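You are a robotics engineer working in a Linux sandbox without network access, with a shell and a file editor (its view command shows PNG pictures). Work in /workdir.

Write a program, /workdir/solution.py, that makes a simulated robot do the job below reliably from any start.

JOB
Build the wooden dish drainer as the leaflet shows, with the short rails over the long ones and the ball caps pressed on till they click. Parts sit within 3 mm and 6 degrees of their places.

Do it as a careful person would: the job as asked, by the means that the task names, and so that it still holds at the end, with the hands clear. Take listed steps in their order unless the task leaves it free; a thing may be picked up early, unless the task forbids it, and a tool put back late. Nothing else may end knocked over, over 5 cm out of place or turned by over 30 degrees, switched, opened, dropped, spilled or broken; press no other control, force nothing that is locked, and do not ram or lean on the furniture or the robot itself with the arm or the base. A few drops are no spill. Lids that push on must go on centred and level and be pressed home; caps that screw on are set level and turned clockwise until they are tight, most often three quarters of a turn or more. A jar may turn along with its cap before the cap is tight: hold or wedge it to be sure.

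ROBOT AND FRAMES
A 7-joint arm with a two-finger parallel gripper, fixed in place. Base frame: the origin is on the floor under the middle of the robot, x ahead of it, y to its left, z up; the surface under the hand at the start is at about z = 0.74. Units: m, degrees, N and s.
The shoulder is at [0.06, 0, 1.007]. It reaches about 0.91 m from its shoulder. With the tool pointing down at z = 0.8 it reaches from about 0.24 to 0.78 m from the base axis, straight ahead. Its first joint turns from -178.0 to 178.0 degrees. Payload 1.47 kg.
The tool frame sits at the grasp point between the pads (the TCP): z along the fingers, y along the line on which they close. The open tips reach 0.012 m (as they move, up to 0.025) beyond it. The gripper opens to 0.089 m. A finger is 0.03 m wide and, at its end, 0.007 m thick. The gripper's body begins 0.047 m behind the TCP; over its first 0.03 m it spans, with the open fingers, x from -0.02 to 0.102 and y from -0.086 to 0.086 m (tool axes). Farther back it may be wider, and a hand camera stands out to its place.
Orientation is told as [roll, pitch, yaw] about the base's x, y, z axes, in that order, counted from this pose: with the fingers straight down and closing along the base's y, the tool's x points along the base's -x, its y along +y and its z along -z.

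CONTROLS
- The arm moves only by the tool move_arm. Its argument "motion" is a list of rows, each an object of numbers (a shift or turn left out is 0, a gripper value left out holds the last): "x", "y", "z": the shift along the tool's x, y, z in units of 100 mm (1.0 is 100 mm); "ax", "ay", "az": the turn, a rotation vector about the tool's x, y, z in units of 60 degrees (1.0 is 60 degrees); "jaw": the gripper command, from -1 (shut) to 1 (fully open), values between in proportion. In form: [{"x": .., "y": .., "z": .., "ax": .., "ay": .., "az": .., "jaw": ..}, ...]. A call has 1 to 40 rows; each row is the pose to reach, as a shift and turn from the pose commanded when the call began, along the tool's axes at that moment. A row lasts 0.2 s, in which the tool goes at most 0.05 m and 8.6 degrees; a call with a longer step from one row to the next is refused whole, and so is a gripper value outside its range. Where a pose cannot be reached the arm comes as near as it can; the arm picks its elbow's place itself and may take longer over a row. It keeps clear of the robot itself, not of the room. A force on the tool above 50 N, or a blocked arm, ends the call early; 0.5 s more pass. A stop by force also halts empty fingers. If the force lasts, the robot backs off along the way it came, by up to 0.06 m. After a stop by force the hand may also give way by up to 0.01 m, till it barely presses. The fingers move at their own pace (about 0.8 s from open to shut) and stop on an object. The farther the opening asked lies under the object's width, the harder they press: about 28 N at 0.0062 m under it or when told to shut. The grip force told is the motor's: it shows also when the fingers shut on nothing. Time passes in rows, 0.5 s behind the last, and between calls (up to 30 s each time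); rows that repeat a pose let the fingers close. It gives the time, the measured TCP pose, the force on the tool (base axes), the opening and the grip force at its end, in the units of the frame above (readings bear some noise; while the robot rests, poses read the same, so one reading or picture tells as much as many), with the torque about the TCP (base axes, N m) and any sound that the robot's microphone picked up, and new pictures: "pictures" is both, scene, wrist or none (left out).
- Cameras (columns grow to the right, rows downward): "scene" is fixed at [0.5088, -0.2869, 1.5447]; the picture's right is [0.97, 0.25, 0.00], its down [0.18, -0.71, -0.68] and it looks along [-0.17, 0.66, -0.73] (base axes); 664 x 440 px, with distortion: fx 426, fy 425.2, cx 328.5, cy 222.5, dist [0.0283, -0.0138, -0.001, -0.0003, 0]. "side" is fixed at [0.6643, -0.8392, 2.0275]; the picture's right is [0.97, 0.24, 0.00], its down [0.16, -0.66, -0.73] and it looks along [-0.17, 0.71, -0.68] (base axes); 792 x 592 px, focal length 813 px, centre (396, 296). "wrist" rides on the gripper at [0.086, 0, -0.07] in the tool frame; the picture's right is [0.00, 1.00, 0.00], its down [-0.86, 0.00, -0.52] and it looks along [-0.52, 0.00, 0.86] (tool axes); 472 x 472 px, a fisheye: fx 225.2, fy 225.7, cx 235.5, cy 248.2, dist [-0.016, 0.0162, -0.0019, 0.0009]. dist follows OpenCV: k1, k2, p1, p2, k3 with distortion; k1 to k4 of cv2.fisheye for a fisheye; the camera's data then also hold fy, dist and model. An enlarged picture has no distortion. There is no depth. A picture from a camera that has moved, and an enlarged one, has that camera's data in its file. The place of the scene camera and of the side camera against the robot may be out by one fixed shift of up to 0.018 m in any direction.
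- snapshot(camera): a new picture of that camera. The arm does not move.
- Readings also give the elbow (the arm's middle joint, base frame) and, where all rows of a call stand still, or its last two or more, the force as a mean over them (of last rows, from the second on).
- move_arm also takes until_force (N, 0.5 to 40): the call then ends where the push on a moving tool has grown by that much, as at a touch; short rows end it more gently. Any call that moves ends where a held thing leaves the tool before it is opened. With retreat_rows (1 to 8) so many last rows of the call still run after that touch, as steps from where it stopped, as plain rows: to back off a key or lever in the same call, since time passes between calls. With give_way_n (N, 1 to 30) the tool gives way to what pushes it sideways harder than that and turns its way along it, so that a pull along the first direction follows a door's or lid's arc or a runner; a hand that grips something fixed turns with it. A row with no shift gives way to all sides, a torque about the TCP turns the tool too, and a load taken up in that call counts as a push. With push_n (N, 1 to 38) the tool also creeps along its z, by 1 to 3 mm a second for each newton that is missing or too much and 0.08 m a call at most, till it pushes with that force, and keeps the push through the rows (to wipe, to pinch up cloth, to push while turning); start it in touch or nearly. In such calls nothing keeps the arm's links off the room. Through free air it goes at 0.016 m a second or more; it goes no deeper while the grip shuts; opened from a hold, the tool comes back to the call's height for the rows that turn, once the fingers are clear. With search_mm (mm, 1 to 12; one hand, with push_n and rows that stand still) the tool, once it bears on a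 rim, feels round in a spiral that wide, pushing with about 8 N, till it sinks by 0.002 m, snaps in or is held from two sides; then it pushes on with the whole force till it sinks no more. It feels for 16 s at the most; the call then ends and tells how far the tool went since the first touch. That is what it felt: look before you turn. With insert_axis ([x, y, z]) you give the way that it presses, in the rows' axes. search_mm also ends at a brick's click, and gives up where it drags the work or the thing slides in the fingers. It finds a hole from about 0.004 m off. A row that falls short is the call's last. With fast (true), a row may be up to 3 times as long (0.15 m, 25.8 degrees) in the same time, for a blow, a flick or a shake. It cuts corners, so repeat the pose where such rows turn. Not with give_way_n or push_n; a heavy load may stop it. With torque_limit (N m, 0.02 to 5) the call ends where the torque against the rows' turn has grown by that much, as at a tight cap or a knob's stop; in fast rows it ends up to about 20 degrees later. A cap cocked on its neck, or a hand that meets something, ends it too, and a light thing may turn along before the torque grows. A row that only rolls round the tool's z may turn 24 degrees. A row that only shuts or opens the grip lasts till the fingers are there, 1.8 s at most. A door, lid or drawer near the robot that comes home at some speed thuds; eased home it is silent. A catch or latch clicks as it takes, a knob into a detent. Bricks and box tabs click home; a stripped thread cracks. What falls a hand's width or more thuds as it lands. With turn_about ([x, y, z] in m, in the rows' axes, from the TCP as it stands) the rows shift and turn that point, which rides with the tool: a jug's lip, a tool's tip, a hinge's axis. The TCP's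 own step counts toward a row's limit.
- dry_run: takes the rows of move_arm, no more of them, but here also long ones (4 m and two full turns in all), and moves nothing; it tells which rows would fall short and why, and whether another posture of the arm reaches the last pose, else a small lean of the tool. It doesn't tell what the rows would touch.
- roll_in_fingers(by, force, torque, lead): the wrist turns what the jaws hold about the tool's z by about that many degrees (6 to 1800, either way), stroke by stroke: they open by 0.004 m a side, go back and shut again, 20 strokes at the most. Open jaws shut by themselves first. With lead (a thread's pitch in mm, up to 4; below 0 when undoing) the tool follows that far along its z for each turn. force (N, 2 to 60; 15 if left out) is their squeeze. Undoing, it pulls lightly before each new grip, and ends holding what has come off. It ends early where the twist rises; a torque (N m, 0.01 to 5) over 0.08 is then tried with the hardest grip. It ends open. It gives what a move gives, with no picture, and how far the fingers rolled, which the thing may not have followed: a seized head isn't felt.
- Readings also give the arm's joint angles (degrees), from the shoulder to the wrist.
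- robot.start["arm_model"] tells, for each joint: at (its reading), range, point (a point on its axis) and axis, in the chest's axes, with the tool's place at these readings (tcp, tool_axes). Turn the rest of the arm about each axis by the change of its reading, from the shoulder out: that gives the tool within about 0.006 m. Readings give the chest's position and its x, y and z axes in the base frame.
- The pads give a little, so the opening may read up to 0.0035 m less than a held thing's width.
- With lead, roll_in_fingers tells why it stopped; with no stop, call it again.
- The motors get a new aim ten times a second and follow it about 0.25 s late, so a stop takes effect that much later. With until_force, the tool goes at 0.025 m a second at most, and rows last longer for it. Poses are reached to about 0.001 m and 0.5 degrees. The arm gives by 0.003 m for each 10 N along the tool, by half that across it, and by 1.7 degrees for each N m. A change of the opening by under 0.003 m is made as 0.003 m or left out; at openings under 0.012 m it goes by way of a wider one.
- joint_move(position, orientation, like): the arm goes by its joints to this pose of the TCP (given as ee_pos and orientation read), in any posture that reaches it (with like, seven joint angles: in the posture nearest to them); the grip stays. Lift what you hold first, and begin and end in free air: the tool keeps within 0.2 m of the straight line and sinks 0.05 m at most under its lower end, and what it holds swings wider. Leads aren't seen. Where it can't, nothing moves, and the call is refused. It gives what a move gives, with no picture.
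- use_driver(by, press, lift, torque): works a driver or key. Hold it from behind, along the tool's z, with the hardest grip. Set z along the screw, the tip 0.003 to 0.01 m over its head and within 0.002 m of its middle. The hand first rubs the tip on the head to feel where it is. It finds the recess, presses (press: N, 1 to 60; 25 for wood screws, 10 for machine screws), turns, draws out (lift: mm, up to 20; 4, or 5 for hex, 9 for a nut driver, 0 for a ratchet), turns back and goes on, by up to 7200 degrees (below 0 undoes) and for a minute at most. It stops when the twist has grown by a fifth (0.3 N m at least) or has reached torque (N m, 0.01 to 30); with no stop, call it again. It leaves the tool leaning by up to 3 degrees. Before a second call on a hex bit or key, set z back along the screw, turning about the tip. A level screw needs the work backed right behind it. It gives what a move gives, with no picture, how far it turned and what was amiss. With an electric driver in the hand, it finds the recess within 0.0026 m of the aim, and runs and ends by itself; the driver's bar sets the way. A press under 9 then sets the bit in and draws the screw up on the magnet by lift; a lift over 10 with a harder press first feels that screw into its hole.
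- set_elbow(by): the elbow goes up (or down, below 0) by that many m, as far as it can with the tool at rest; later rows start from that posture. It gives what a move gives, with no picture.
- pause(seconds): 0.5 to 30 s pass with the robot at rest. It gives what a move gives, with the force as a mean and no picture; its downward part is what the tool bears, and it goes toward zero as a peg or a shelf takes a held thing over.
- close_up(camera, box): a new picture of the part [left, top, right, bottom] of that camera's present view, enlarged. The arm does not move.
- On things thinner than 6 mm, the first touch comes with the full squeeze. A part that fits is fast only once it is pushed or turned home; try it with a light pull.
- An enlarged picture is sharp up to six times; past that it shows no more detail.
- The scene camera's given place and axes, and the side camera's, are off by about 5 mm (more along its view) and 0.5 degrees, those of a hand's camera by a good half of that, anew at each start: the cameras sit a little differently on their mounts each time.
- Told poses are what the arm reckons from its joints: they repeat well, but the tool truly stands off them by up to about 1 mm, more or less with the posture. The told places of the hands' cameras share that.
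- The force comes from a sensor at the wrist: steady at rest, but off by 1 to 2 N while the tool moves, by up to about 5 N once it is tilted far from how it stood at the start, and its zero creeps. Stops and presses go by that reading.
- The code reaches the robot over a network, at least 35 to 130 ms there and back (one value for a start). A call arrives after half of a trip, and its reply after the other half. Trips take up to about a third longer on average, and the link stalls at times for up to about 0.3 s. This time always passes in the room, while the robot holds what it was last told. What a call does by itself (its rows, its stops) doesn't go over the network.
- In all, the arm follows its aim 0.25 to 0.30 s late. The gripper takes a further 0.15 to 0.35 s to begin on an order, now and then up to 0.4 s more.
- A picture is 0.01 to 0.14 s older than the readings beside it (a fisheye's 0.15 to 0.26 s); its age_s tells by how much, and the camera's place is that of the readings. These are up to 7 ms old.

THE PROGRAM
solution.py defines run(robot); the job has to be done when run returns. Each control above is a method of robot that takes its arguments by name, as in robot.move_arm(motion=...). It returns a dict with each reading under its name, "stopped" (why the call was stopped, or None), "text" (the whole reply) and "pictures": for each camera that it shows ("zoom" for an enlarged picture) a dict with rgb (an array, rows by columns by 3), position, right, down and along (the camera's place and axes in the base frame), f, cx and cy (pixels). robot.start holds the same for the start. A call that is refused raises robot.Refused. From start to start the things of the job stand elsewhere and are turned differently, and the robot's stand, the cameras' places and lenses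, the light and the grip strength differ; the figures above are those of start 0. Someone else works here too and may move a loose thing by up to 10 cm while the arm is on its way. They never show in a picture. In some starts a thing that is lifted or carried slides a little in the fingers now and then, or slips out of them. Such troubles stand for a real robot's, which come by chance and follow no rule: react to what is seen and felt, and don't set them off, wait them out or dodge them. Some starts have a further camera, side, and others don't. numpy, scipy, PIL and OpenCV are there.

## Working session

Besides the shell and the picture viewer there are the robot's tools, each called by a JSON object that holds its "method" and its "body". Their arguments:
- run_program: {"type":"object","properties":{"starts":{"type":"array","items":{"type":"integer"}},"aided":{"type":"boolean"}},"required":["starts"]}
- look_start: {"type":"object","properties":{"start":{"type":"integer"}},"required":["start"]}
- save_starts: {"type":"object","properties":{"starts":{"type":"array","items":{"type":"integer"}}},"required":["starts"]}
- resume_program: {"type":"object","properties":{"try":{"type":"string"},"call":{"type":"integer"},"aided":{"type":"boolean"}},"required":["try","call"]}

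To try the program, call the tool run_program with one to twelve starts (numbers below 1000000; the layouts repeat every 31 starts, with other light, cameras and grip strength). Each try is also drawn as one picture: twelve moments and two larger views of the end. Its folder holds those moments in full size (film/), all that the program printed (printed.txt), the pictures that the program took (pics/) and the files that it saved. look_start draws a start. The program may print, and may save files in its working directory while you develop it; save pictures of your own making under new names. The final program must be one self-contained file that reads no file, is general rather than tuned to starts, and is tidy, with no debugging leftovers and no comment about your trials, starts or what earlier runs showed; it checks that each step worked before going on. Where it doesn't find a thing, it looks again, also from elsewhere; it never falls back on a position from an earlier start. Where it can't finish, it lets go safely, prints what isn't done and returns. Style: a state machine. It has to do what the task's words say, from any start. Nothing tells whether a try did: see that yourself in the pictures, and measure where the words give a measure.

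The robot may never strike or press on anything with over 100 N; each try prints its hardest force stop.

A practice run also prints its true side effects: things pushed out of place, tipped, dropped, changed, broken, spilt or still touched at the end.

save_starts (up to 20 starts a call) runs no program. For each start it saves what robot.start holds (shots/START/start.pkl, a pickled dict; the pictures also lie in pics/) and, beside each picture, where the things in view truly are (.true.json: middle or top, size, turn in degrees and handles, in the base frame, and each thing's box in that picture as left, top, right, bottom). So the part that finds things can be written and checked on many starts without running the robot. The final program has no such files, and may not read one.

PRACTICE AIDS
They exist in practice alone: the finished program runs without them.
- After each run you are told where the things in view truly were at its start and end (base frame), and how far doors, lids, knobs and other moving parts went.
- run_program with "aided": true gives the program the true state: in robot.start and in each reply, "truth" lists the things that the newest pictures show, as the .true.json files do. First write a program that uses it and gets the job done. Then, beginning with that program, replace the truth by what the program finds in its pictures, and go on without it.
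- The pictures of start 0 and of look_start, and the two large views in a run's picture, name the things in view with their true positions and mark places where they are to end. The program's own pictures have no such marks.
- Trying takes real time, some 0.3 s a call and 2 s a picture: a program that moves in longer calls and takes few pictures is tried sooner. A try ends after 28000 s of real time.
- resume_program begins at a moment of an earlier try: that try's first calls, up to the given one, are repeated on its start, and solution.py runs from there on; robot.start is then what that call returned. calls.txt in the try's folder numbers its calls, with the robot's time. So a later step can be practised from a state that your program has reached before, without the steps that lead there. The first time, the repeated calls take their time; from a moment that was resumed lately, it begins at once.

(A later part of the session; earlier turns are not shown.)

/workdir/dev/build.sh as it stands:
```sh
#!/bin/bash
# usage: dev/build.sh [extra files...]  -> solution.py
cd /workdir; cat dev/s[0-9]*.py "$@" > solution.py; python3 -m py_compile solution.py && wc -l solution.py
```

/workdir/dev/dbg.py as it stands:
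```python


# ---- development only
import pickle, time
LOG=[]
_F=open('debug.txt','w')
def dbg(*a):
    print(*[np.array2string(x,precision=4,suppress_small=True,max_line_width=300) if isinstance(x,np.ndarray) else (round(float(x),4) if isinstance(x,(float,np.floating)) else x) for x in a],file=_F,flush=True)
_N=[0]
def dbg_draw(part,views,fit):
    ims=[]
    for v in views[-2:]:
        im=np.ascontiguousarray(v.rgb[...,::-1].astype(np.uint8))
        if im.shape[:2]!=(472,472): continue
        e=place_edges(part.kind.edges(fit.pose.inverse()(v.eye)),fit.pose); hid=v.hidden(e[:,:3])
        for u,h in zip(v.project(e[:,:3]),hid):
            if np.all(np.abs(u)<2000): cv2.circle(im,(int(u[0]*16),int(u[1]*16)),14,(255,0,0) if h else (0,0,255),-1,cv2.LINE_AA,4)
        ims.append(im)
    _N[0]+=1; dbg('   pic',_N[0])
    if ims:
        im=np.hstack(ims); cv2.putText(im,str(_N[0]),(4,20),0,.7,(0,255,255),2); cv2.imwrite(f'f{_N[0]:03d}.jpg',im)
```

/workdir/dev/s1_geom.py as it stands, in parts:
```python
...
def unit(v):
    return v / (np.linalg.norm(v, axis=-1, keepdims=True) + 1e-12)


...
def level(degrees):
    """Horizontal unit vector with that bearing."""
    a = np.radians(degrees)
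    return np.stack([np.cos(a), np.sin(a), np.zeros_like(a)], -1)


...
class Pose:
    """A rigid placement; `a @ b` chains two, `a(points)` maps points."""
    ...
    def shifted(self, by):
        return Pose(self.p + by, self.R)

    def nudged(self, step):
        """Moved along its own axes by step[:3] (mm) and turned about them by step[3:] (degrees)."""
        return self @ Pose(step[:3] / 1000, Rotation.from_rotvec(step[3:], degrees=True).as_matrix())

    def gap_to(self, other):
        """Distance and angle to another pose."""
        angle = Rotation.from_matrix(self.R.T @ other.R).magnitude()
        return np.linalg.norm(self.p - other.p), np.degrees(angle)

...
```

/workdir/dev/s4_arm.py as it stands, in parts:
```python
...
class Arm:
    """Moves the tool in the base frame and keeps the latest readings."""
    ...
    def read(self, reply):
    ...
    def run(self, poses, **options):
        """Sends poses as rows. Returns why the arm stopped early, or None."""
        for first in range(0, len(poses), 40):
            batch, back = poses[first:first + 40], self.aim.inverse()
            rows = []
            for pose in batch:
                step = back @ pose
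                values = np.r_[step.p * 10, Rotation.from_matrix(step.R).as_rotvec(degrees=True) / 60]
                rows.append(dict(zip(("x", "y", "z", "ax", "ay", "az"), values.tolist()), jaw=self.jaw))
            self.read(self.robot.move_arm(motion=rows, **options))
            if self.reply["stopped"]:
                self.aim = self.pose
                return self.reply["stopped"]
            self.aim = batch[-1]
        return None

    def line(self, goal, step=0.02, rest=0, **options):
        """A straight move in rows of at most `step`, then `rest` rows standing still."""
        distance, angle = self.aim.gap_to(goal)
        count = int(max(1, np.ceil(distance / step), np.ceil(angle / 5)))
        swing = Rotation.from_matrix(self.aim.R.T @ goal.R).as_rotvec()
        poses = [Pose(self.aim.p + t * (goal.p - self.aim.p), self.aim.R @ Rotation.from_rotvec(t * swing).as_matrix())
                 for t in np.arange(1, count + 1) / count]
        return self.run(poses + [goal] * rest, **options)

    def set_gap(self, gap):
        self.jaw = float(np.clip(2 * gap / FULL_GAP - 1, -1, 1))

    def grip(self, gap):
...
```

```bash
cd /workdir; python3 - <<'EOF'
s=open('dev/s4_arm.py').read()
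old=s[s.index('            self.read(self.robot.move_arm(motion=rows'):s.index('    def line(self')]
new='''            self.read(self.robot.move_arm(motion=rows, **options))
            stopped = self.reply["stopped"]
            if stopped and "on the row's line" in stopped:
                way = unit(batch[-1].p - self.aim.p)
                self.aim = Pose(self.aim.p + way * (way @ (self.pose.p - self.aim.p)), batch[-1].R)
            elif stopped or "push_n" in options or "give_way_n" in options:
                self.aim = self.pose
            else:
                self.aim = batch[-1]
            if stopped:
                return stopped
        return None

    def resync(self):
        """At rest in free air: draws the reckoned aim to within the joints' play of the measured pose."""
        shift, swing = self.aim.p - self.pose.p, Rotation.from_matrix(self.pose.R.T @ self.aim.R).as_rotvec(True)
        self.aim = self.pose.nudged(np.r_[0, 0, 0, swing.clip(-0.15, 0.15)]).shifted(shift.clip(-0.0004, 0.0004))

'''
s=s.replace(old,new); open('dev/s4_arm.py','w').write(s)
EOF
sed -n 124,131p runs/009_start1/calls.txt; sed -n 140,148p runs/009_start1/debug.txt | cut -c1-200
cat > dev/e5.py <<'EOF'
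def run(robot):
    robot.start.setdefault('arm_model',{'point':[0,[.06,0,0]]})
    a=Arm(robot); a.jaw=-1
    dbg(robot.start.keys())
    def show(t,g): dbg(t,np.round((a.pose.p-g.p)*1000,1),round(a.pose.gap_to(g)[1],2),'F',a.force,'T',a.torque,a.reply['time_s'],(a.reply['stopped'] or '')[:150])
    g=a.aim.shifted((.0005,-.001,-.0355)); top=g.shifted(.02*Z)
    a.line(top,.005,rest=1); a.line(g.shifted(-.005*Z),.003,until_force=8); show('first',g)
    a.run([a.aim]*3,push_n=5,give_way_n=1); show('centre',g)
    g=Pose(a.pose.p,g.R)
    for mode in ('f10','give','push','pushgive'):
        for off in (.001,.0017,.0024):
            a.line(g.shifted(.021*Z),.005); h=g.shifted(off*level(30))
            a.line(h.shifted(.02*Z),.003,rest=1); a.resync(); show(f'  over {off}',g)
            if mode=='f10': a.line(h.shifted(-.004*Z),.003,until_force=12)
            elif mode=='give': a.line(h.shifted(-.004*Z),.002,until_force=12,give_way_n=1.5)
            else:
                a.line(h.shifted(-.004*Z),.003,until_force=4); show('  touch',g)
                a.run([a.aim]*10,push_n=10,**({'give_way_n':1.5} if mode=='pushgive' else {}))
            show(mode,g)
            a.line(a.aim.shifted((g.p[2]+.021-a.aim.p[2])*Z),.005)
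EOF
dev/build.sh dev/dbg.py dev/e5.py
```

```text
124 212.2 s move_arm
125 213.8 s move_arm
126 218.2 s move_arm
127 218.2 s snapshot
128 218.3 s close_up
129 219.6 s move_arm
130 220.8 s move_arm
131 223.1 s move_arm
== place 218.2 [  4.2  12.   13.9 124.8  -3.6  44.1   5.5]
board [0.6311 0.4234 0.     0.     0.     0.0375] [0.1185 0.1123 0.     0.     0.     0.0587] 88 0.5828
fit post [0.5125 0.147  0.7837] [-0.3793  1.1011  0.2876 -0.1563 -0.4764  0.0025] [0.439  0.0473 0.2621 0.0788 0.3433 0.3   ] 74 0.5692
   pic 20
correct [  1.0263   0.5232 -33.7075] (np.float64(0.033727209881881264), np.float64(0.7895848780912765))
over [-0.3263  0.1768 17.6075] 0.2102
in stopped in row 9: the force on the tool changed by as much as was asked; the commanded pose now lies on the row's line, as far along as the tool got [-1.0263 -0.5232 -2.5925] [-0.3  0.   0. ] [-0.0
board [-0.5531  0.166   0.      0.      0.     -0.0028] [0.1109 0.1122 0.     0.     0.     0.0652] 111 0.6894
fit post [0.5135 0.1472 0.7504] [ 0.8977 -0.9722  0.4269 -2.3132 -0.8176  0.    ] [0.1133 0.2394 0.7541 0.2447 0.1113 0.    ] 106 0.7794
1210 solution.py
```

{"method": "resume_program", "body": {"try": "009_start1", "call": 126}}

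```text
start 1: the program ran to its end; ended at 302 s after 57 calls; force stops 0; side effects: drainer post0 is still touched; picture: runs/010_start1/film.png
truly, at the start (base frame, m): drilled drainer board middle [0.413, 0.015, 0.752], turned -90.0 degrees; plate peg middle [0.41, -0.245, 0.807], turned -90.0 degrees; plate peg middle [0.41, -0.315, 0.807], turned -90.0 degrees; plate peg middle [0.41, -0.385, 0.807], turned -90.0 degrees; plate peg middle [0.47, -0.245, 0.807], turned -90.0 degrees; plate peg middle [0.47, -0.315, 0.807], turned -90.0 degrees; plate peg middle [0.47, -0.385, 0.807], turned -90.0 degrees; corner post middle [0.55, -0.228, 0.8], turned -90.0 degrees; corner post middle [0.55, -0.286, 0.8], turned -90.0 degrees; corner post middle [0.55, -0.344, 0.8], turned -90.0 degrees; corner post middle [0.55, -0.402, 0.8], turned -90.0 degrees; long rail middle [0.448, 0.392, 0.767], turned 3.0 degrees; short rail middle [0.451, 0.336, 0.767], turned 3.0 degrees; long rail middle [0.454, 0.28, 0.767], turned 3.0 degrees; short rail middle [0.456, 0.224, 0.767], turned 3.0 degrees; cutlery pot middle [0.315, -0.346, 0.807], turned -175.0 degrees
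truly, at the end (base frame, m): drilled drainer board middle [0.41, 0.014, 0.752], turned -89.0 degrees; plate peg middle [0.448, 0.102, 0.801], turned -44.0 degrees; plate peg middle [0.45, 0.014, 0.801], turned 1.0 degrees; plate peg middle [0.369, 0.057, 0.801], turned 1.0 degrees; plate peg middle [0.449, 0.058, 0.801], turned 1.0 degrees; plate peg middle [0.368, 0.101, 0.801], turned -30.0 degrees; plate peg middle [0.369, 0.013, 0.801], turned 16.0 degrees; corner post middle [0.51, 0.146, 0.81], turned 2.0 degrees; corner post middle [0.55, -0.286, 0.8], turned -90.0 degrees; corner post middle [0.55, -0.344, 0.8], turned -90.0 degrees; corner post middle [0.55, -0.402, 0.8], turned -90.0 degrees; long rail middle [0.448, 0.392, 0.767], turned 3.0 degrees; short rail middle [0.451, 0.336, 0.767], turned 3.0 degrees; long rail middle [0.454, 0.28, 0.767], turned 3.0 degrees; short rail middle [0.456, 0.224, 0.767], turned 3.0 degrees; cutlery pot middle [0.315, -0.346, 0.807], turned -175.0 degrees
```

```bash
cd /workdir; cat runs/010_start1/debug.txt; cat dev/e5.py; wc -l dev/s*.py
```

```text
dict_keys(['stopped', 'text', 'time_s', 'ee_pos', 'orientation', 'wrist_force', 'mean force', 'wrist_torque', 'finger_gap', 'finger_force', 'joint angles', 'elbow', "joints allow a turn about the tool's z of", 'chest position', 'chest axes', 'pictures', 'arm_model'])
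first [-0.4  0.8 -0.5] 0.28 F [-1.2  2.2  0.5] T [ 0.06  0.07 -0.02] 222.3 stopped in row 9: the force on the tool changed by as much as was asked; the commanded pose now lies on the row's line, as far along as the tool got
centre [-0.4  0.9 -0.5] 0.42 F [-2.42  1.24  4.75] T [ 0.    0.07 -0.02] 223.5 
  over 0.001 [ 0.1  0.4 17.2] 0.28 F [ 0.2  0.1 -0.9] T [-0.01  0.03 -0.02] 226.1 
f10 [0.3 0.5 0.1] 0.32 F [-3.6 -0.9  7.8] T [-0.11  0.12 -0.01] 228.2 
  over 0.0017 [ 0.8  1.  19.7] 0.28 F [-0.1  0.  -0.8] T [-0.01  0.   -0.02] 231.8 
f10 [ 1.5  0.5 13.4] 0.47 F [ 0.  -0.1 -0.9] T [ 0.    0.01 -0.03] 233.6 stopped in row 6: the force on the tool changed by as much as was asked; the commanded pose now lies on the row's line, as far along as the tool got
  over 0.0024 [ 2.1  1.1 20. ] 0.47 F [ 0.1  0.  -0.9] T [ 0.    0.02 -0.02] 236.3 
f10 [ 2.2  0.8 13.3] 0.47 F [ 0.1  0.1 -1. ] T [ 0.    0.03 -0.03] 238.2 stopped in row 6: the force on the tool changed by as much as was asked; the commanded pose now lies on the row's line, as far along as the tool got
  over 0.001 [ 1.3  0.5 20.2] 0.28 F [ 0.1  0.2 -0.9] T [-0.04  0.03 -0.02] 240.9 
give [1.8 0.5 0.4] 0.14 F [-3.4 -0.6  8.1] T [-0.05  0.05 -0.02] 244.1 
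  over 0.0017 [ 1.3  1.  16.4] 0.22 F [ 0.2  0.  -0.9] T [-0.01  0.04 -0.01] 247.4 
give [1.5 0.5 0.3] 0.14 F [ 0.4  0.  -0.3] T [-0.07 -0.02 -0.01] 250.4 stopped in row 11: the force on the tool changed by as much as was asked; the commanded pose now lies on the row's line, as far along as the tool got
  over 0.0024 [ 2.   1.2 19.7] 0.17 F [ 0.2  0.  -0.8] T [ 0.    0.05 -0.01] 253.8 
give [ 2.3  1.2 12.9] 0.17 F [-0.2  0.2 -1. ] T [-0.02  0.   -0.03] 255.9 stopped in row 8: the force on the tool changed by as much as was asked; the commanded pose now lies on the row's line, as far along as the tool got
  over 0.001 [ 1.5  0.4 20. ] 0.17 F [ 0.2  0.3 -0.8] T [-0.04  0.05 -0.02] 258.6 
  touch [1.9 0.8 1.4] 0.17 F [ 1.8  0.9 -2.7] T [-0.02 -0.07 -0.02] 261.0 stopped in row 9: the force on the tool changed by as much as was asked; the commanded pose now lies on the row's line, as far along as the tool got
push [1.9 0.6 0.4] 0.24 F [-3.74 -0.44  9.35] T [-0.04  0.07 -0.02] 263.6 
  over 0.0017 [ 0.2  0.9 13.9] 0.17 F [ 0.2  0.5 -1. ] T [-0.07  0.04 -0.01] 267.0 
  touch [1.6 1.  0.9] 0.14 F [ 0.2  0.2 -2.2] T [-0.03 -0.11 -0.01] 268.9 stopped in row 7: the force on the tool changed by as much as was asked; the commanded pose now lies on the row's line, as far along as the tool got
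push [2.  1.1 0.4] 0.61 F [-5.66 -1.56  9.49] T [-0.11  0.07 -0.01] 271.5 
  over 0.0024 [ 1.5  1.  14.5] 0.17 F [-0.1  0.2 -0.9] T [-0.04  0.   -0.01] 274.9 
  touch [ 1.4  1.4 12.8] 0.14 F [-0.1  0.4 -1. ] T [-0.05  0.05 -0.01] 275.9 stopped in row 3: the force on the tool changed by as much as was asked; the commanded pose now lies on the row's line, as far along as the tool got
push [0.8 1.  0.2] 0.14 F [-4.75 -0.37  6.61] T [-0.07  0.15  0.  ] 278.5 
  over 0.001 [ 1.1  0.7 15. ] 0.52 F [ 0.2  0.4 -0.8] T [-0.05  0.05 -0.02] 281.9 
  touch [ 1.3  0.8 12.8] 0.52 F [ 0.1  0.3 -0.9] T [-0.05  0.03  0.  ] 283.0 stopped in row 3: the force on the tool changed by as much as was asked; the commanded pose now lies on the row's line, as far along as the tool got
pushgive [0.5 0.8 0.2] 0.54 F [-1.82 -0.09  6.27] T [-0.02  0.02 -0.01] 285.6 
  over 0.0017 [-1.1  0.  13.8] 0.64 F [ 0.4  0.7 -0.1] T [-0.05  0.02 -0.02] 289.0 
  touch [-0.7  0.5  0.1] 0.54 F [-0.5  1.  -0.1] T [ 0.    0.02 -0.02] 290.9 stopped in row 7: the force on the tool changed by as much as was asked; the commanded pose now lies on the row's line, as far along as the tool got
pushgive [-0.8  0.8  0. ] 0.32 F [-2.45  0.49  9.03] T [-0.03 -0.01 -0.02] 293.5 
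  over 0.0024 [-0.8  0.5 13.7] 0.82 F [-0.2  0.5 -0.5] T [-0.04  0.05 -0.02] 296.8 
  touch [-0.8  0.3 13.2] 0.81 F [ 0.2  0.5 -0.8] T [-0.08  0.05  0.  ] 297.9 stopped in row 2: the force on the tool changed by as much as was asked; the commanded pose now lies on the row's line, as far along as the tool got
pushgive [-1.6  0.7  0.2] 0.3 F [-1.72  0.39  5.84] T [-0.01  0.02 -0.02] 300.4 
def run(robot):
    robot.start.setdefault('arm_model',{'point':[0,[.06,0,0]]})
    a=Arm(robot); a.jaw=-1
    dbg(robot.start.keys())
    def show(t,g): dbg(t,np.round((a.pose.p-g.p)*1000,1),round(a.pose.gap_to(g)[1],2),'F',a.force,'T',a.torque,a.reply['time_s'],(a.reply['stopped'] or '')[:150])
    g=a.aim.shifted((.0005,-.001,-.0355)); top=g.shifted(.02*Z)
    a.line(top,.005,rest=1); a.line(g.shifted(-.005*Z),.003,until_force=8); show('first',g)
    a.run([a.aim]*3,push_n=5,give_way_n=1); show('centre',g)
    g=Pose(a.pose.p,g.R)
    for mode in ('f10','give','push','pushgive'):
        for off in (.001,.0017,.0024):
            a.line(g.shifted(.021*Z),.005); h=g.shifted(off*level(30))
            a.line(h.shifted(.02*Z),.003,rest=1); a.resync(); show(f'  over {off}',g)
            if mode=='f10': a.line(h.shifted(-.004*Z),.003,until_force=12)
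            elif mode=='give': a.line(h.shifted(-.004*Z),.002,until_force=12,give_way_n=1.5)
            else:
                a.line(h.shifted(-.004*Z),.003,until_force=4); show('  touch',g)
                a.run([a.aim]*10,push_n=10,**({'give_way_n':1.5} if mode=='pushgive' else {}))
            show(mode,g)
            a.line(a.aim.shifted((g.p[2]+.021-a.aim.p[2])*Z),.005)
    8 dev/s0_head.py
   75 dev/s1_geom.py
   87 dev/s2_view.py
  233 dev/s3_edges.py
  164 dev/s4_arm.py
  181 dev/s5_things.py
  118 dev/s6_pilot.py
  136 dev/s7_eyes.py
  167 dev/s8_job.py
 1169 total
```

```bash
cd /workdir; cat dev/s0_head.py dev/s1_geom.py dev/s2_view.py dev/s3_edges.py
```

```text
"""Builds the wooden dish drainer: pegs, posts, long rails, short rails, ball caps, cutlery pot."""
import cv2
import numpy as np
from scipy import ndimage
from scipy.optimize import least_squares
from scipy.spatial.transform import Rotation

X, Y, Z = np.eye(3)


# ---------------------------------------------------------------- geometry

def unit(v):
    return v / (np.linalg.norm(v, axis=-1, keepdims=True) + 1e-12)


def wrap(degrees):
    return (degrees + 180.0) % 360.0 - 180.0


def turn(axis, degrees):
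    """Rotation matrix (or stack of them) about a unit axis."""
    return Rotation.from_rotvec(np.multiply.outer(degrees, axis), degrees=True).as_matrix()


def bearing(v):
    return np.degrees(np.arctan2(v[..., 1], v[..., 0]))


def level(degrees):
    """Horizontal unit vector with that bearing."""
    a = np.radians(degrees)
    return np.stack([np.cos(a), np.sin(a), np.zeros_like(a)], -1)


def angle_between(a, b):
    return np.degrees(np.arccos(np.clip(np.sum(unit(a) * unit(b), -1), -1, 1)))


def at_height(p, z):
    return np.array([p[0], p[1], z])


def tool_axes(heading, lean=0.0):
    """Tool pointing down, its x along `heading`, the fingers leaning that way by `lean` degrees."""
    return turn(Z, heading) @ np.diag([1.0, -1.0, -1.0]) @ turn(Y, lean)


class Pose:
    """A rigid placement; `a @ b` chains two, `a(points)` maps points."""

    def __init__(self, p=(0, 0, 0), R=None):
        self.p = np.array(p, float)
        self.R = np.eye(3) if R is None else np.array(R, float)

    @staticmethod
    def flat(x, y, z, yaw):
        return Pose((x, y, z), turn(Z, yaw))

    def __call__(self, points):
        return np.asarray(points) @ self.R.T + self.p

    def __matmul__(self, other):
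        return Pose(self(other.p), self.R @ other.R)

    def inverse(self):
        return Pose(-self.R.T @ self.p, self.R.T)

    def shifted(self, by):
        return Pose(self.p + by, self.R)

    def nudged(self, step):
        """Moved along its own axes by step[:3] (mm) and turned about them by step[3:] (degrees)."""
        return self @ Pose(step[:3] / 1000, Rotation.from_rotvec(step[3:], degrees=True).as_matrix())

    def gap_to(self, other):
        """Distance and angle to another pose."""
        angle = Rotation.from_matrix(self.R.T @ other.R).magnitude()
        return np.linalg.norm(self.p - other.p), np.degrees(angle)

    @property
    def yaw(self):
        return bearing(self.R[:, 0])


# ---------------------------------------------------------------- pictures

class View:
    """A picture with its camera. `fix` corrects the camera's told place (see Pose.nudged)."""

    def __init__(self, picture, fix):
        self.rgb = picture["rgb"].astype(np.float32)
        self.height, self.width = self.rgb.shape[:2]
        axes = np.array([picture[k] for k in ("right", "down", "along")]).T
        self.told = Pose(picture["position"], Rotation.from_matrix(axes).as_matrix())
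        self.pose = self.told.nudged(fix)
        self.focal = np.array([picture["f"], picture.get("fy", picture["f"])])
        self.centre = np.array([picture["cx"], picture["cy"]])
        self.model = picture.get("model")
        self.dist = picture.get("dist")
        self.screens = []

    @property
    def eye(self):
        return self.pose.p

    def project(self, points):
        q = (np.asarray(points) - self.eye) @ self.pose.R
        xy, depth = q[..., :2], q[..., 2:]
        if self.model == "fisheye":
            radius = np.linalg.norm(xy, axis=-1, keepdims=True) + 1e-12
            theta = np.minimum(np.arctan2(radius, depth), 1.7)
            xy = xy / radius * theta * np.polyval([*self.dist[::-1], 1], theta ** 2)
        else:
            xy = np.clip(xy / np.maximum(depth, 1e-6), -20, 20)
            if self.model:
                k1, k2, p1, p2, k3 = self.dist
                r2 = np.minimum(np.sum(xy ** 2, -1, keepdims=True), 1.5)
                slant = np.array([p2, p1])
                xy = xy * (np.polyval([k3, k2, k1, 1], r2) + 2 * (xy @ slant)[..., None]) + r2 * slant
        return xy * self.focal + self.centre

    def rays(self, pixels):
        """Unit rays (base frame) through pixels."""
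        xy = (np.asarray(pixels, float) - self.centre) / self.focal
        if self.model == "fisheye":
            radius = np.linalg.norm(xy, axis=-1, keepdims=True) + 1e-12
            theta = radius
            for _ in range(5):
                theta = radius / np.polyval([*self.dist[::-1], 1], theta ** 2)
            q = np.concatenate([xy / radius * np.sin(theta), np.cos(theta)], -1)
        else:
            if self.model:
                xy = cv2.undistortPoints(xy.reshape(-1, 1, 2), np.eye(3), np.array(self.dist)).reshape(xy.shape)
            q = np.concatenate([xy, np.ones_like(xy[..., :1])], -1)
        return unit(q) @ self.pose.R.T

    def on_plane(self, pixels, z):
        rays = self.rays(pixels)
        return self.eye + rays * (z - self.eye[2]) / np.minimum(rays[..., 2:], -1e-6)

    def inside(self, pixels):
        ok = np.all((pixels >= 1) & (pixels <= [self.width - 2, self.height - 2]), -1)
        if self.model == "fisheye":
            ok &= np.linalg.norm((pixels - self.centre) / self.focal, axis=-1) < 1.08
        return ok

    def sample(self, points, image=None):
        """Values of the picture (or of another image of its size) at points; NaN outside it."""
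        image = self.rgb if image is None else image
        pixels = self.project(points)
        rows = pixels.reshape(-1, pixels.shape[-2], 2).astype(np.float32)
        values = np.concatenate([cv2.remap(image, rows[i:i + 30000], None, cv2.INTER_LINEAR)
                                 for i in range(0, len(rows), 30000)])
        values = values.reshape(pixels.shape[:-1] + image.shape[2:])
        values[~self.inside(pixels)] = np.nan
        return values

    def pixel_size(self, point):
        """Width in metres that one pixel covers at a point."""
        d = np.asarray(point) - self.eye
        slant = 1.0 if self.model == "fisheye" else np.maximum(unit(d) @ self.pose.R[:, 2], 0.2) ** 1.5
        return np.linalg.norm(d, axis=-1) * slant / self.focal[0]

    def hidden(self, points):
        """Which points lie behind something that is known to stand in the way."""
        blocked = np.zeros(points.shape[:-1], bool)
        for box in self.screens:
            blocked |= box.hides(self.eye, points)
        return blocked


# ---------------------------------------------------------------- solids and edge models

class Box:
    """An oriented box, used both as an obstacle and as something that blocks the view."""

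    def __init__(self, pose, low, high, owner=None):
        low, high = np.array(low, float), np.array(high, float)
        self.pose = pose @ Pose((low + high) / 2)
        self.half = np.abs(high - low) / 2
        self.owner = owner

    def moved(self, pose):
        return Box(pose @ self.pose, -self.half, self.half, self.owner)

    def distance(self, points):
        q = np.abs((points - self.pose.p) @ self.pose.R) - self.half
        return np.linalg.norm(np.maximum(q, 0), axis=-1) + np.minimum(q.max(-1), 0)

    def hides(self, eye, points, slack=0.002):
        start = (eye - self.pose.p) @ self.pose.R
        if np.all(np.abs(start) < self.half):
            return np.zeros(points.shape[:-1], bool)
        way = (points - eye) @ self.pose.R + 1e-12
        a, b = (-self.half - start) / way, (self.half - start) / way
        enter, leave = np.minimum(a, b).max(-1), np.maximum(a, b).min(-1)
        return (enter < leave) & (leave > 0) & (enter < 1 - slack / np.linalg.norm(way, axis=-1))


BRIGHT, DARK, EITHER = 1.0, -1.0, 0.0


def edge_rows(points, tangents, outward, sign):
    """Edge samples as rows: point, tangent, outward direction, and whether the inside is BRIGHT or DARK."""
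    points, tangents, outward = np.broadcast_arrays(points, tangents, outward)
    return np.column_stack([points, tangents, outward, np.full(len(points), sign)])


def line_edges(a, b, outward, sign, spacing):
    a, b = np.array(a, float), np.array(b, float)
    count = max(2, int(np.linalg.norm(b - a) / spacing))
    return edge_rows(a + np.outer((np.arange(count) + 0.5) / count, b - a), unit(b - a), outward, sign)


def arc_edges(centre, radius, sign, count=16, middle=0.0, span=360.0):
    angles = middle + span * ((np.arange(count) + 0.5) / count - 0.5)
    return edge_rows(np.array(centre) + radius * level(angles), level(angles + 90), level(angles), sign)


def rectangle_edges(length, width, z, sign, spacing, corner=0.002):
    a, b = length / 2, width / 2
    sides = [line_edges((corner - a, s * b, z), (a - corner, s * b, z), s * Y, sign, spacing) for s in (1, -1)]
    ends = [line_edges((s * a, corner - b, z), (s * a, b - corner, z), s * X, sign, spacing) for s in (1, -1)]
    return np.vstack(sides + ends)


def place_edges(edges, pose):
    return np.column_stack([pose(edges[:, :3]), edges[:, 3:6] @ pose.R.T, edges[:, 6:9] @ pose.R.T, edges[:, 9]])


class Profile:
    """A turned shape: (radius, z) corners in mm, from the middle of its foot round to the axis again.

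    `creases` are the corners whose circles also show where they are not part of the outline.
    """

    def __init__(self, corners, creases):
        self.corners = np.array(corners, float) / 1000
        self.creases = creases
        self.steps = np.diff(self.corners, axis=0)
        self.normals = unit(self.steps[:, ::-1] * [1, -1])
        self.radius, self.height = self.corners.max(0)
        self.solid = np.zeros((500, 140), np.uint8)
        cv2.fillPoly(self.solid, [np.round(self.corners * 4000 + [0, 4]).astype(np.int32)], 1)
        self.solid = cv2.erode(self.solid, np.ones((3, 3)))

    def edges(self, eye):
        """The edges that show from `eye`, given in the shape's own frame."""
        facing, away = bearing(eye), np.hypot(eye[0], eye[1]) + 1e-9
        rows = [self._circle(i, eye) for i in range(1, len(self.corners) - 1)]
        for (radius, z), step, (out, up) in zip(self.corners, self.steps, self.normals):
            cosine = (radius * out - (eye[2] - z) * up) / (away * out) if out > 0.05 else 2.0
            if abs(cosine) < 1 and np.hypot(*step) > 0.003:
                for side in level(facing + np.array([-1, 1]) * np.degrees(np.arccos(cosine))):
                    start = radius * side + z * Z
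                    rows.append(line_edges(start, start + step[0] * side + step[1] * Z, side, EITHER, 0.003))
        edges = np.vstack(rows)
        probes = edges[:, :3] + np.geomspace(0.001, 0.08, 24)[:, None, None] * unit(eye - edges[:, :3])
        cells = np.round(np.array([probes[..., 2] * 4000 + 4, np.hypot(probes[..., 0], probes[..., 1]) * 4000]))
        return edges[~ndimage.map_coordinates(self.solid, cells, order=0).any(0)]

    def _circle(self, i, eye):
        radius, z = self.corners[i]
        edges = arc_edges(z * Z, radius, EITHER, int(np.clip(3000 * radius, 24, 60)))
        sight = unit(eye - edges[:, :3])
        flat = np.column_stack([np.sum(sight * edges[:, 6:9], 1), sight[:, 2]])
        shown = np.sum(flat @ self.normals[i - 1:i + 1].T > 0, 1)
        clear = np.linalg.norm(np.cross(sight, edges[:, 3:6]), axis=1) > 0.3
        return edges[clear & ((shown == 1) | ((shown == 2) & (i in self.creases)))]


# ---------------------------------------------------------------- finding and fitting

def ground_grid(centre, half, z, step):
    """Points of a level square, rows along y and columns along x."""
    ticks = np.arange(-half, half + step / 2, step)
    x, y = np.meshgrid(centre[0] + ticks, centre[1] + ticks)
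    return np.stack([x, y, np.full_like(x, z)], -1)


def slope_map(views, grid, tint):
    """Direction of the brightness slope over a level grid, its strength saturating at 1 in each view."""
    total, weight = 0, 0
    for view in views:
        grey = np.log(view.sample(grid) @ tint + 12)
        grey[view.hidden(grid)] = np.nan
        slope = np.nan_to_num(np.dstack(np.gradient(grey)[::-1])).astype(np.float32)
        slope = cv2.GaussianBlur(slope, (0, 0), 0.7)
        trust = (np.isfinite(grey) / view.pixel_size(grid) ** 2)[..., None]
        total = total + trust * slope / (np.linalg.norm(slope, axis=-1, keepdims=True) + 0.04)
        weight = weight + trust
    return cv2.GaussianBlur((total / (weight + 1e-9)).astype(np.float32), (0, 0), 0.6)


def search_flat(views, edges, z, centre, half, yaws, step=0.0025, count=1, tint=(0, 0.5, 0.5)):
    """The best placements (score, pose) of a model of level edges within `half` of `centre`."""
    size = int(np.linalg.norm(edges[:, :2], axis=1).max() / step) + 2
    scores = 0
    for height in np.unique(edges[:, 2]):
        grid = ground_grid(centre, half + size * step, z + height, step)
        slope, layer = slope_map(views, grid, np.array(tint, np.float32)), []
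        for yaw in yaws:
            turned = place_edges(edges[edges[:, 2] == height], Pose(R=turn(Z, yaw)))
            cells = np.round(turned[:, :2] / step).astype(int) + size
            pattern = np.zeros((2 * size + 1, 2 * size + 1, 2), np.float32)
            np.add.at(pattern, (cells[:, 1], cells[:, 0]), -turned[:, 9:] * turned[:, 6:8] / len(edges))
            layer.append(cv2.matchTemplate(slope, pattern, cv2.TM_CCORR))
        scores = scores + np.array(layer)
    best, which = np.max(scores, 0), np.argmax(scores, 0)
    found = []
    for _ in range(count):
        row, col = np.unravel_index(np.argmax(best), best.shape)
        x, y, _ = grid[row + size, col + size]
        found.append((float(best[row, col]), Pose.flat(x, y, z, yaws[which[row, col]])))
        cv2.circle(best, (int(col), int(row)), int(0.02 / step), -1.0, -1)
    return found


def observe_edges(view, edges, reach):
    """Looks across each placed edge sample for the nearest strong edge in the picture.

    Returns which samples are in sight, which of those showed an edge, and where the edges were seen.
    """
    points, tangents = edges[:, :3], edges[:, 3:6]
    across = unit(np.cross(tangents, points - view.eye))
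    across *= np.sign(np.sum(across * edges[:, 6:9], -1, keepdims=True) + 1e-9)
    pixel = view.pixel_size(points)
    step = np.maximum(pixel * 0.6, reach / 14)
    ticks = np.arange(-18, 19)
    probes = points[:, None] + (step[:, None] * ticks)[..., None] * across[:, None]
    slide = (np.maximum(pixel, 0.0002)[:, None] * tangents)[:, None]
    profile = np.mean([view.sample(probes + k * slide) for k in (-1, 0, 1)], 0)
    in_sight = ~np.isnan(profile[:, 12:-12]).any((1, 2)) & ~view.hidden(points)
    profile = np.where(np.isnan(profile), np.nan_to_num(profile[:, 18:19]), profile)
    slope = ndimage.gaussian_filter1d(profile, 1.5, axis=1, order=1)
    slope /= ndimage.gaussian_filter1d(profile, 8, axis=1) + 20
    strength = np.where(edges[:, 9:] == EITHER, np.sqrt(np.mean(slope ** 2, -1)), -edges[:, 9:] * slope.mean(-1))
    offsets = np.abs(ticks) * step[:, None] / np.maximum(reach, 2 * pixel)[:, None]
    peaks = (strength >= np.roll(strength, 1, 1)) & (strength > np.roll(strength, -1, 1)) & (offsets <= 1)
    merit = np.where(peaks, np.sqrt(np.maximum(strength, 0)) * (1 - 0.5 * offsets ** 2), 0)
    k = np.clip(np.argmax(merit, 1), 1, len(ticks) - 2)
    rows = np.arange(len(edges))
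    before, top, after = (strength[rows, k + d] for d in (-1, 0, 1))
    shift = ticks[k] + np.clip((before - after) / (2 * (before - 2 * top + after) - 1e-9), -0.5, 0.5)
    seen = in_sight & (merit[rows, k] > 0) & (top > 0.009)
    return in_sight, seen, points + (shift * step)[:, None] * across


def edge_errors(eye, rays, edges):
    """How far each ray passes from its edge, in mm."""
    return np.sum(unit(np.cross(edges[:, 3:6], rays)) * (edges[:, :3] - eye), -1) * 1000


class Fit:
    """Fits an edge model to pictures.

    `model(eye)` gives the edges in the thing's frame; `spread` is how far (mm, degrees) the pose may be off
    along and about the axes of `frame` (by default its own), with 0 for what is known.
    """

    def __init__(self, model, pose, views, spread, reaches, frame=None):
        spread = np.array(spread, float)
        free = spread > 0
        frame = pose if frame is None else frame
        mount = frame.inverse() @ pose
        change = np.zeros(6)

        def posed(values):
            change[free] = values
            return frame.nudged(change) @ mount

        def errors(values):
            guess = posed(values)
            return np.concatenate([edge_errors(view.eye, rays, place_edges(edges, guess)) / noise
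                                   for view, edges, rays, noise in self.sightings])

        values = np.zeros(free.sum())
        for reach in reaches:
            self.pose = posed(values)
            in_sight = self._observe(model, views, reach)
            for _ in range(4):
                now = errors(values)
                slopes = np.array([errors(values + 0.01 * d) - now for d in np.eye(len(values))]).T / 0.01
                weights = 1 / (1 + (now / 1.5) ** 2) / 4
                stiffness = slopes.T @ (slopes * weights[:, None]) + np.diag(spread[free] ** -2.0)
                values = values - np.linalg.solve(stiffness, slopes.T @ (weights * now) + values / spread[free] ** 2)
        self.pose = posed(values)
        self.change = change
        self.doubt = np.zeros(6)
        self.doubt[free] = np.sqrt(np.diag(np.linalg.inv(stiffness)))
        self.support = int(np.sum(np.abs(errors(values)) < 2))
        self.share = self.support / max(in_sight, 12)

    def _observe(self, model, views, reach):
        self.sightings, total = [], 0
        for view in views:
            edges = model(self.pose.inverse()(view.eye))
            in_sight, seen, points = observe_edges(view, place_edges(edges, self.pose), reach)
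            noise = 1000 * np.maximum(view.pixel_size(points[seen]) * 0.3, max(reach / 8, 0.00012))
            self.sightings.append((view, edges[seen], unit(points[seen] - view.eye), noise))
            total += in_sight.sum()
        return total
```

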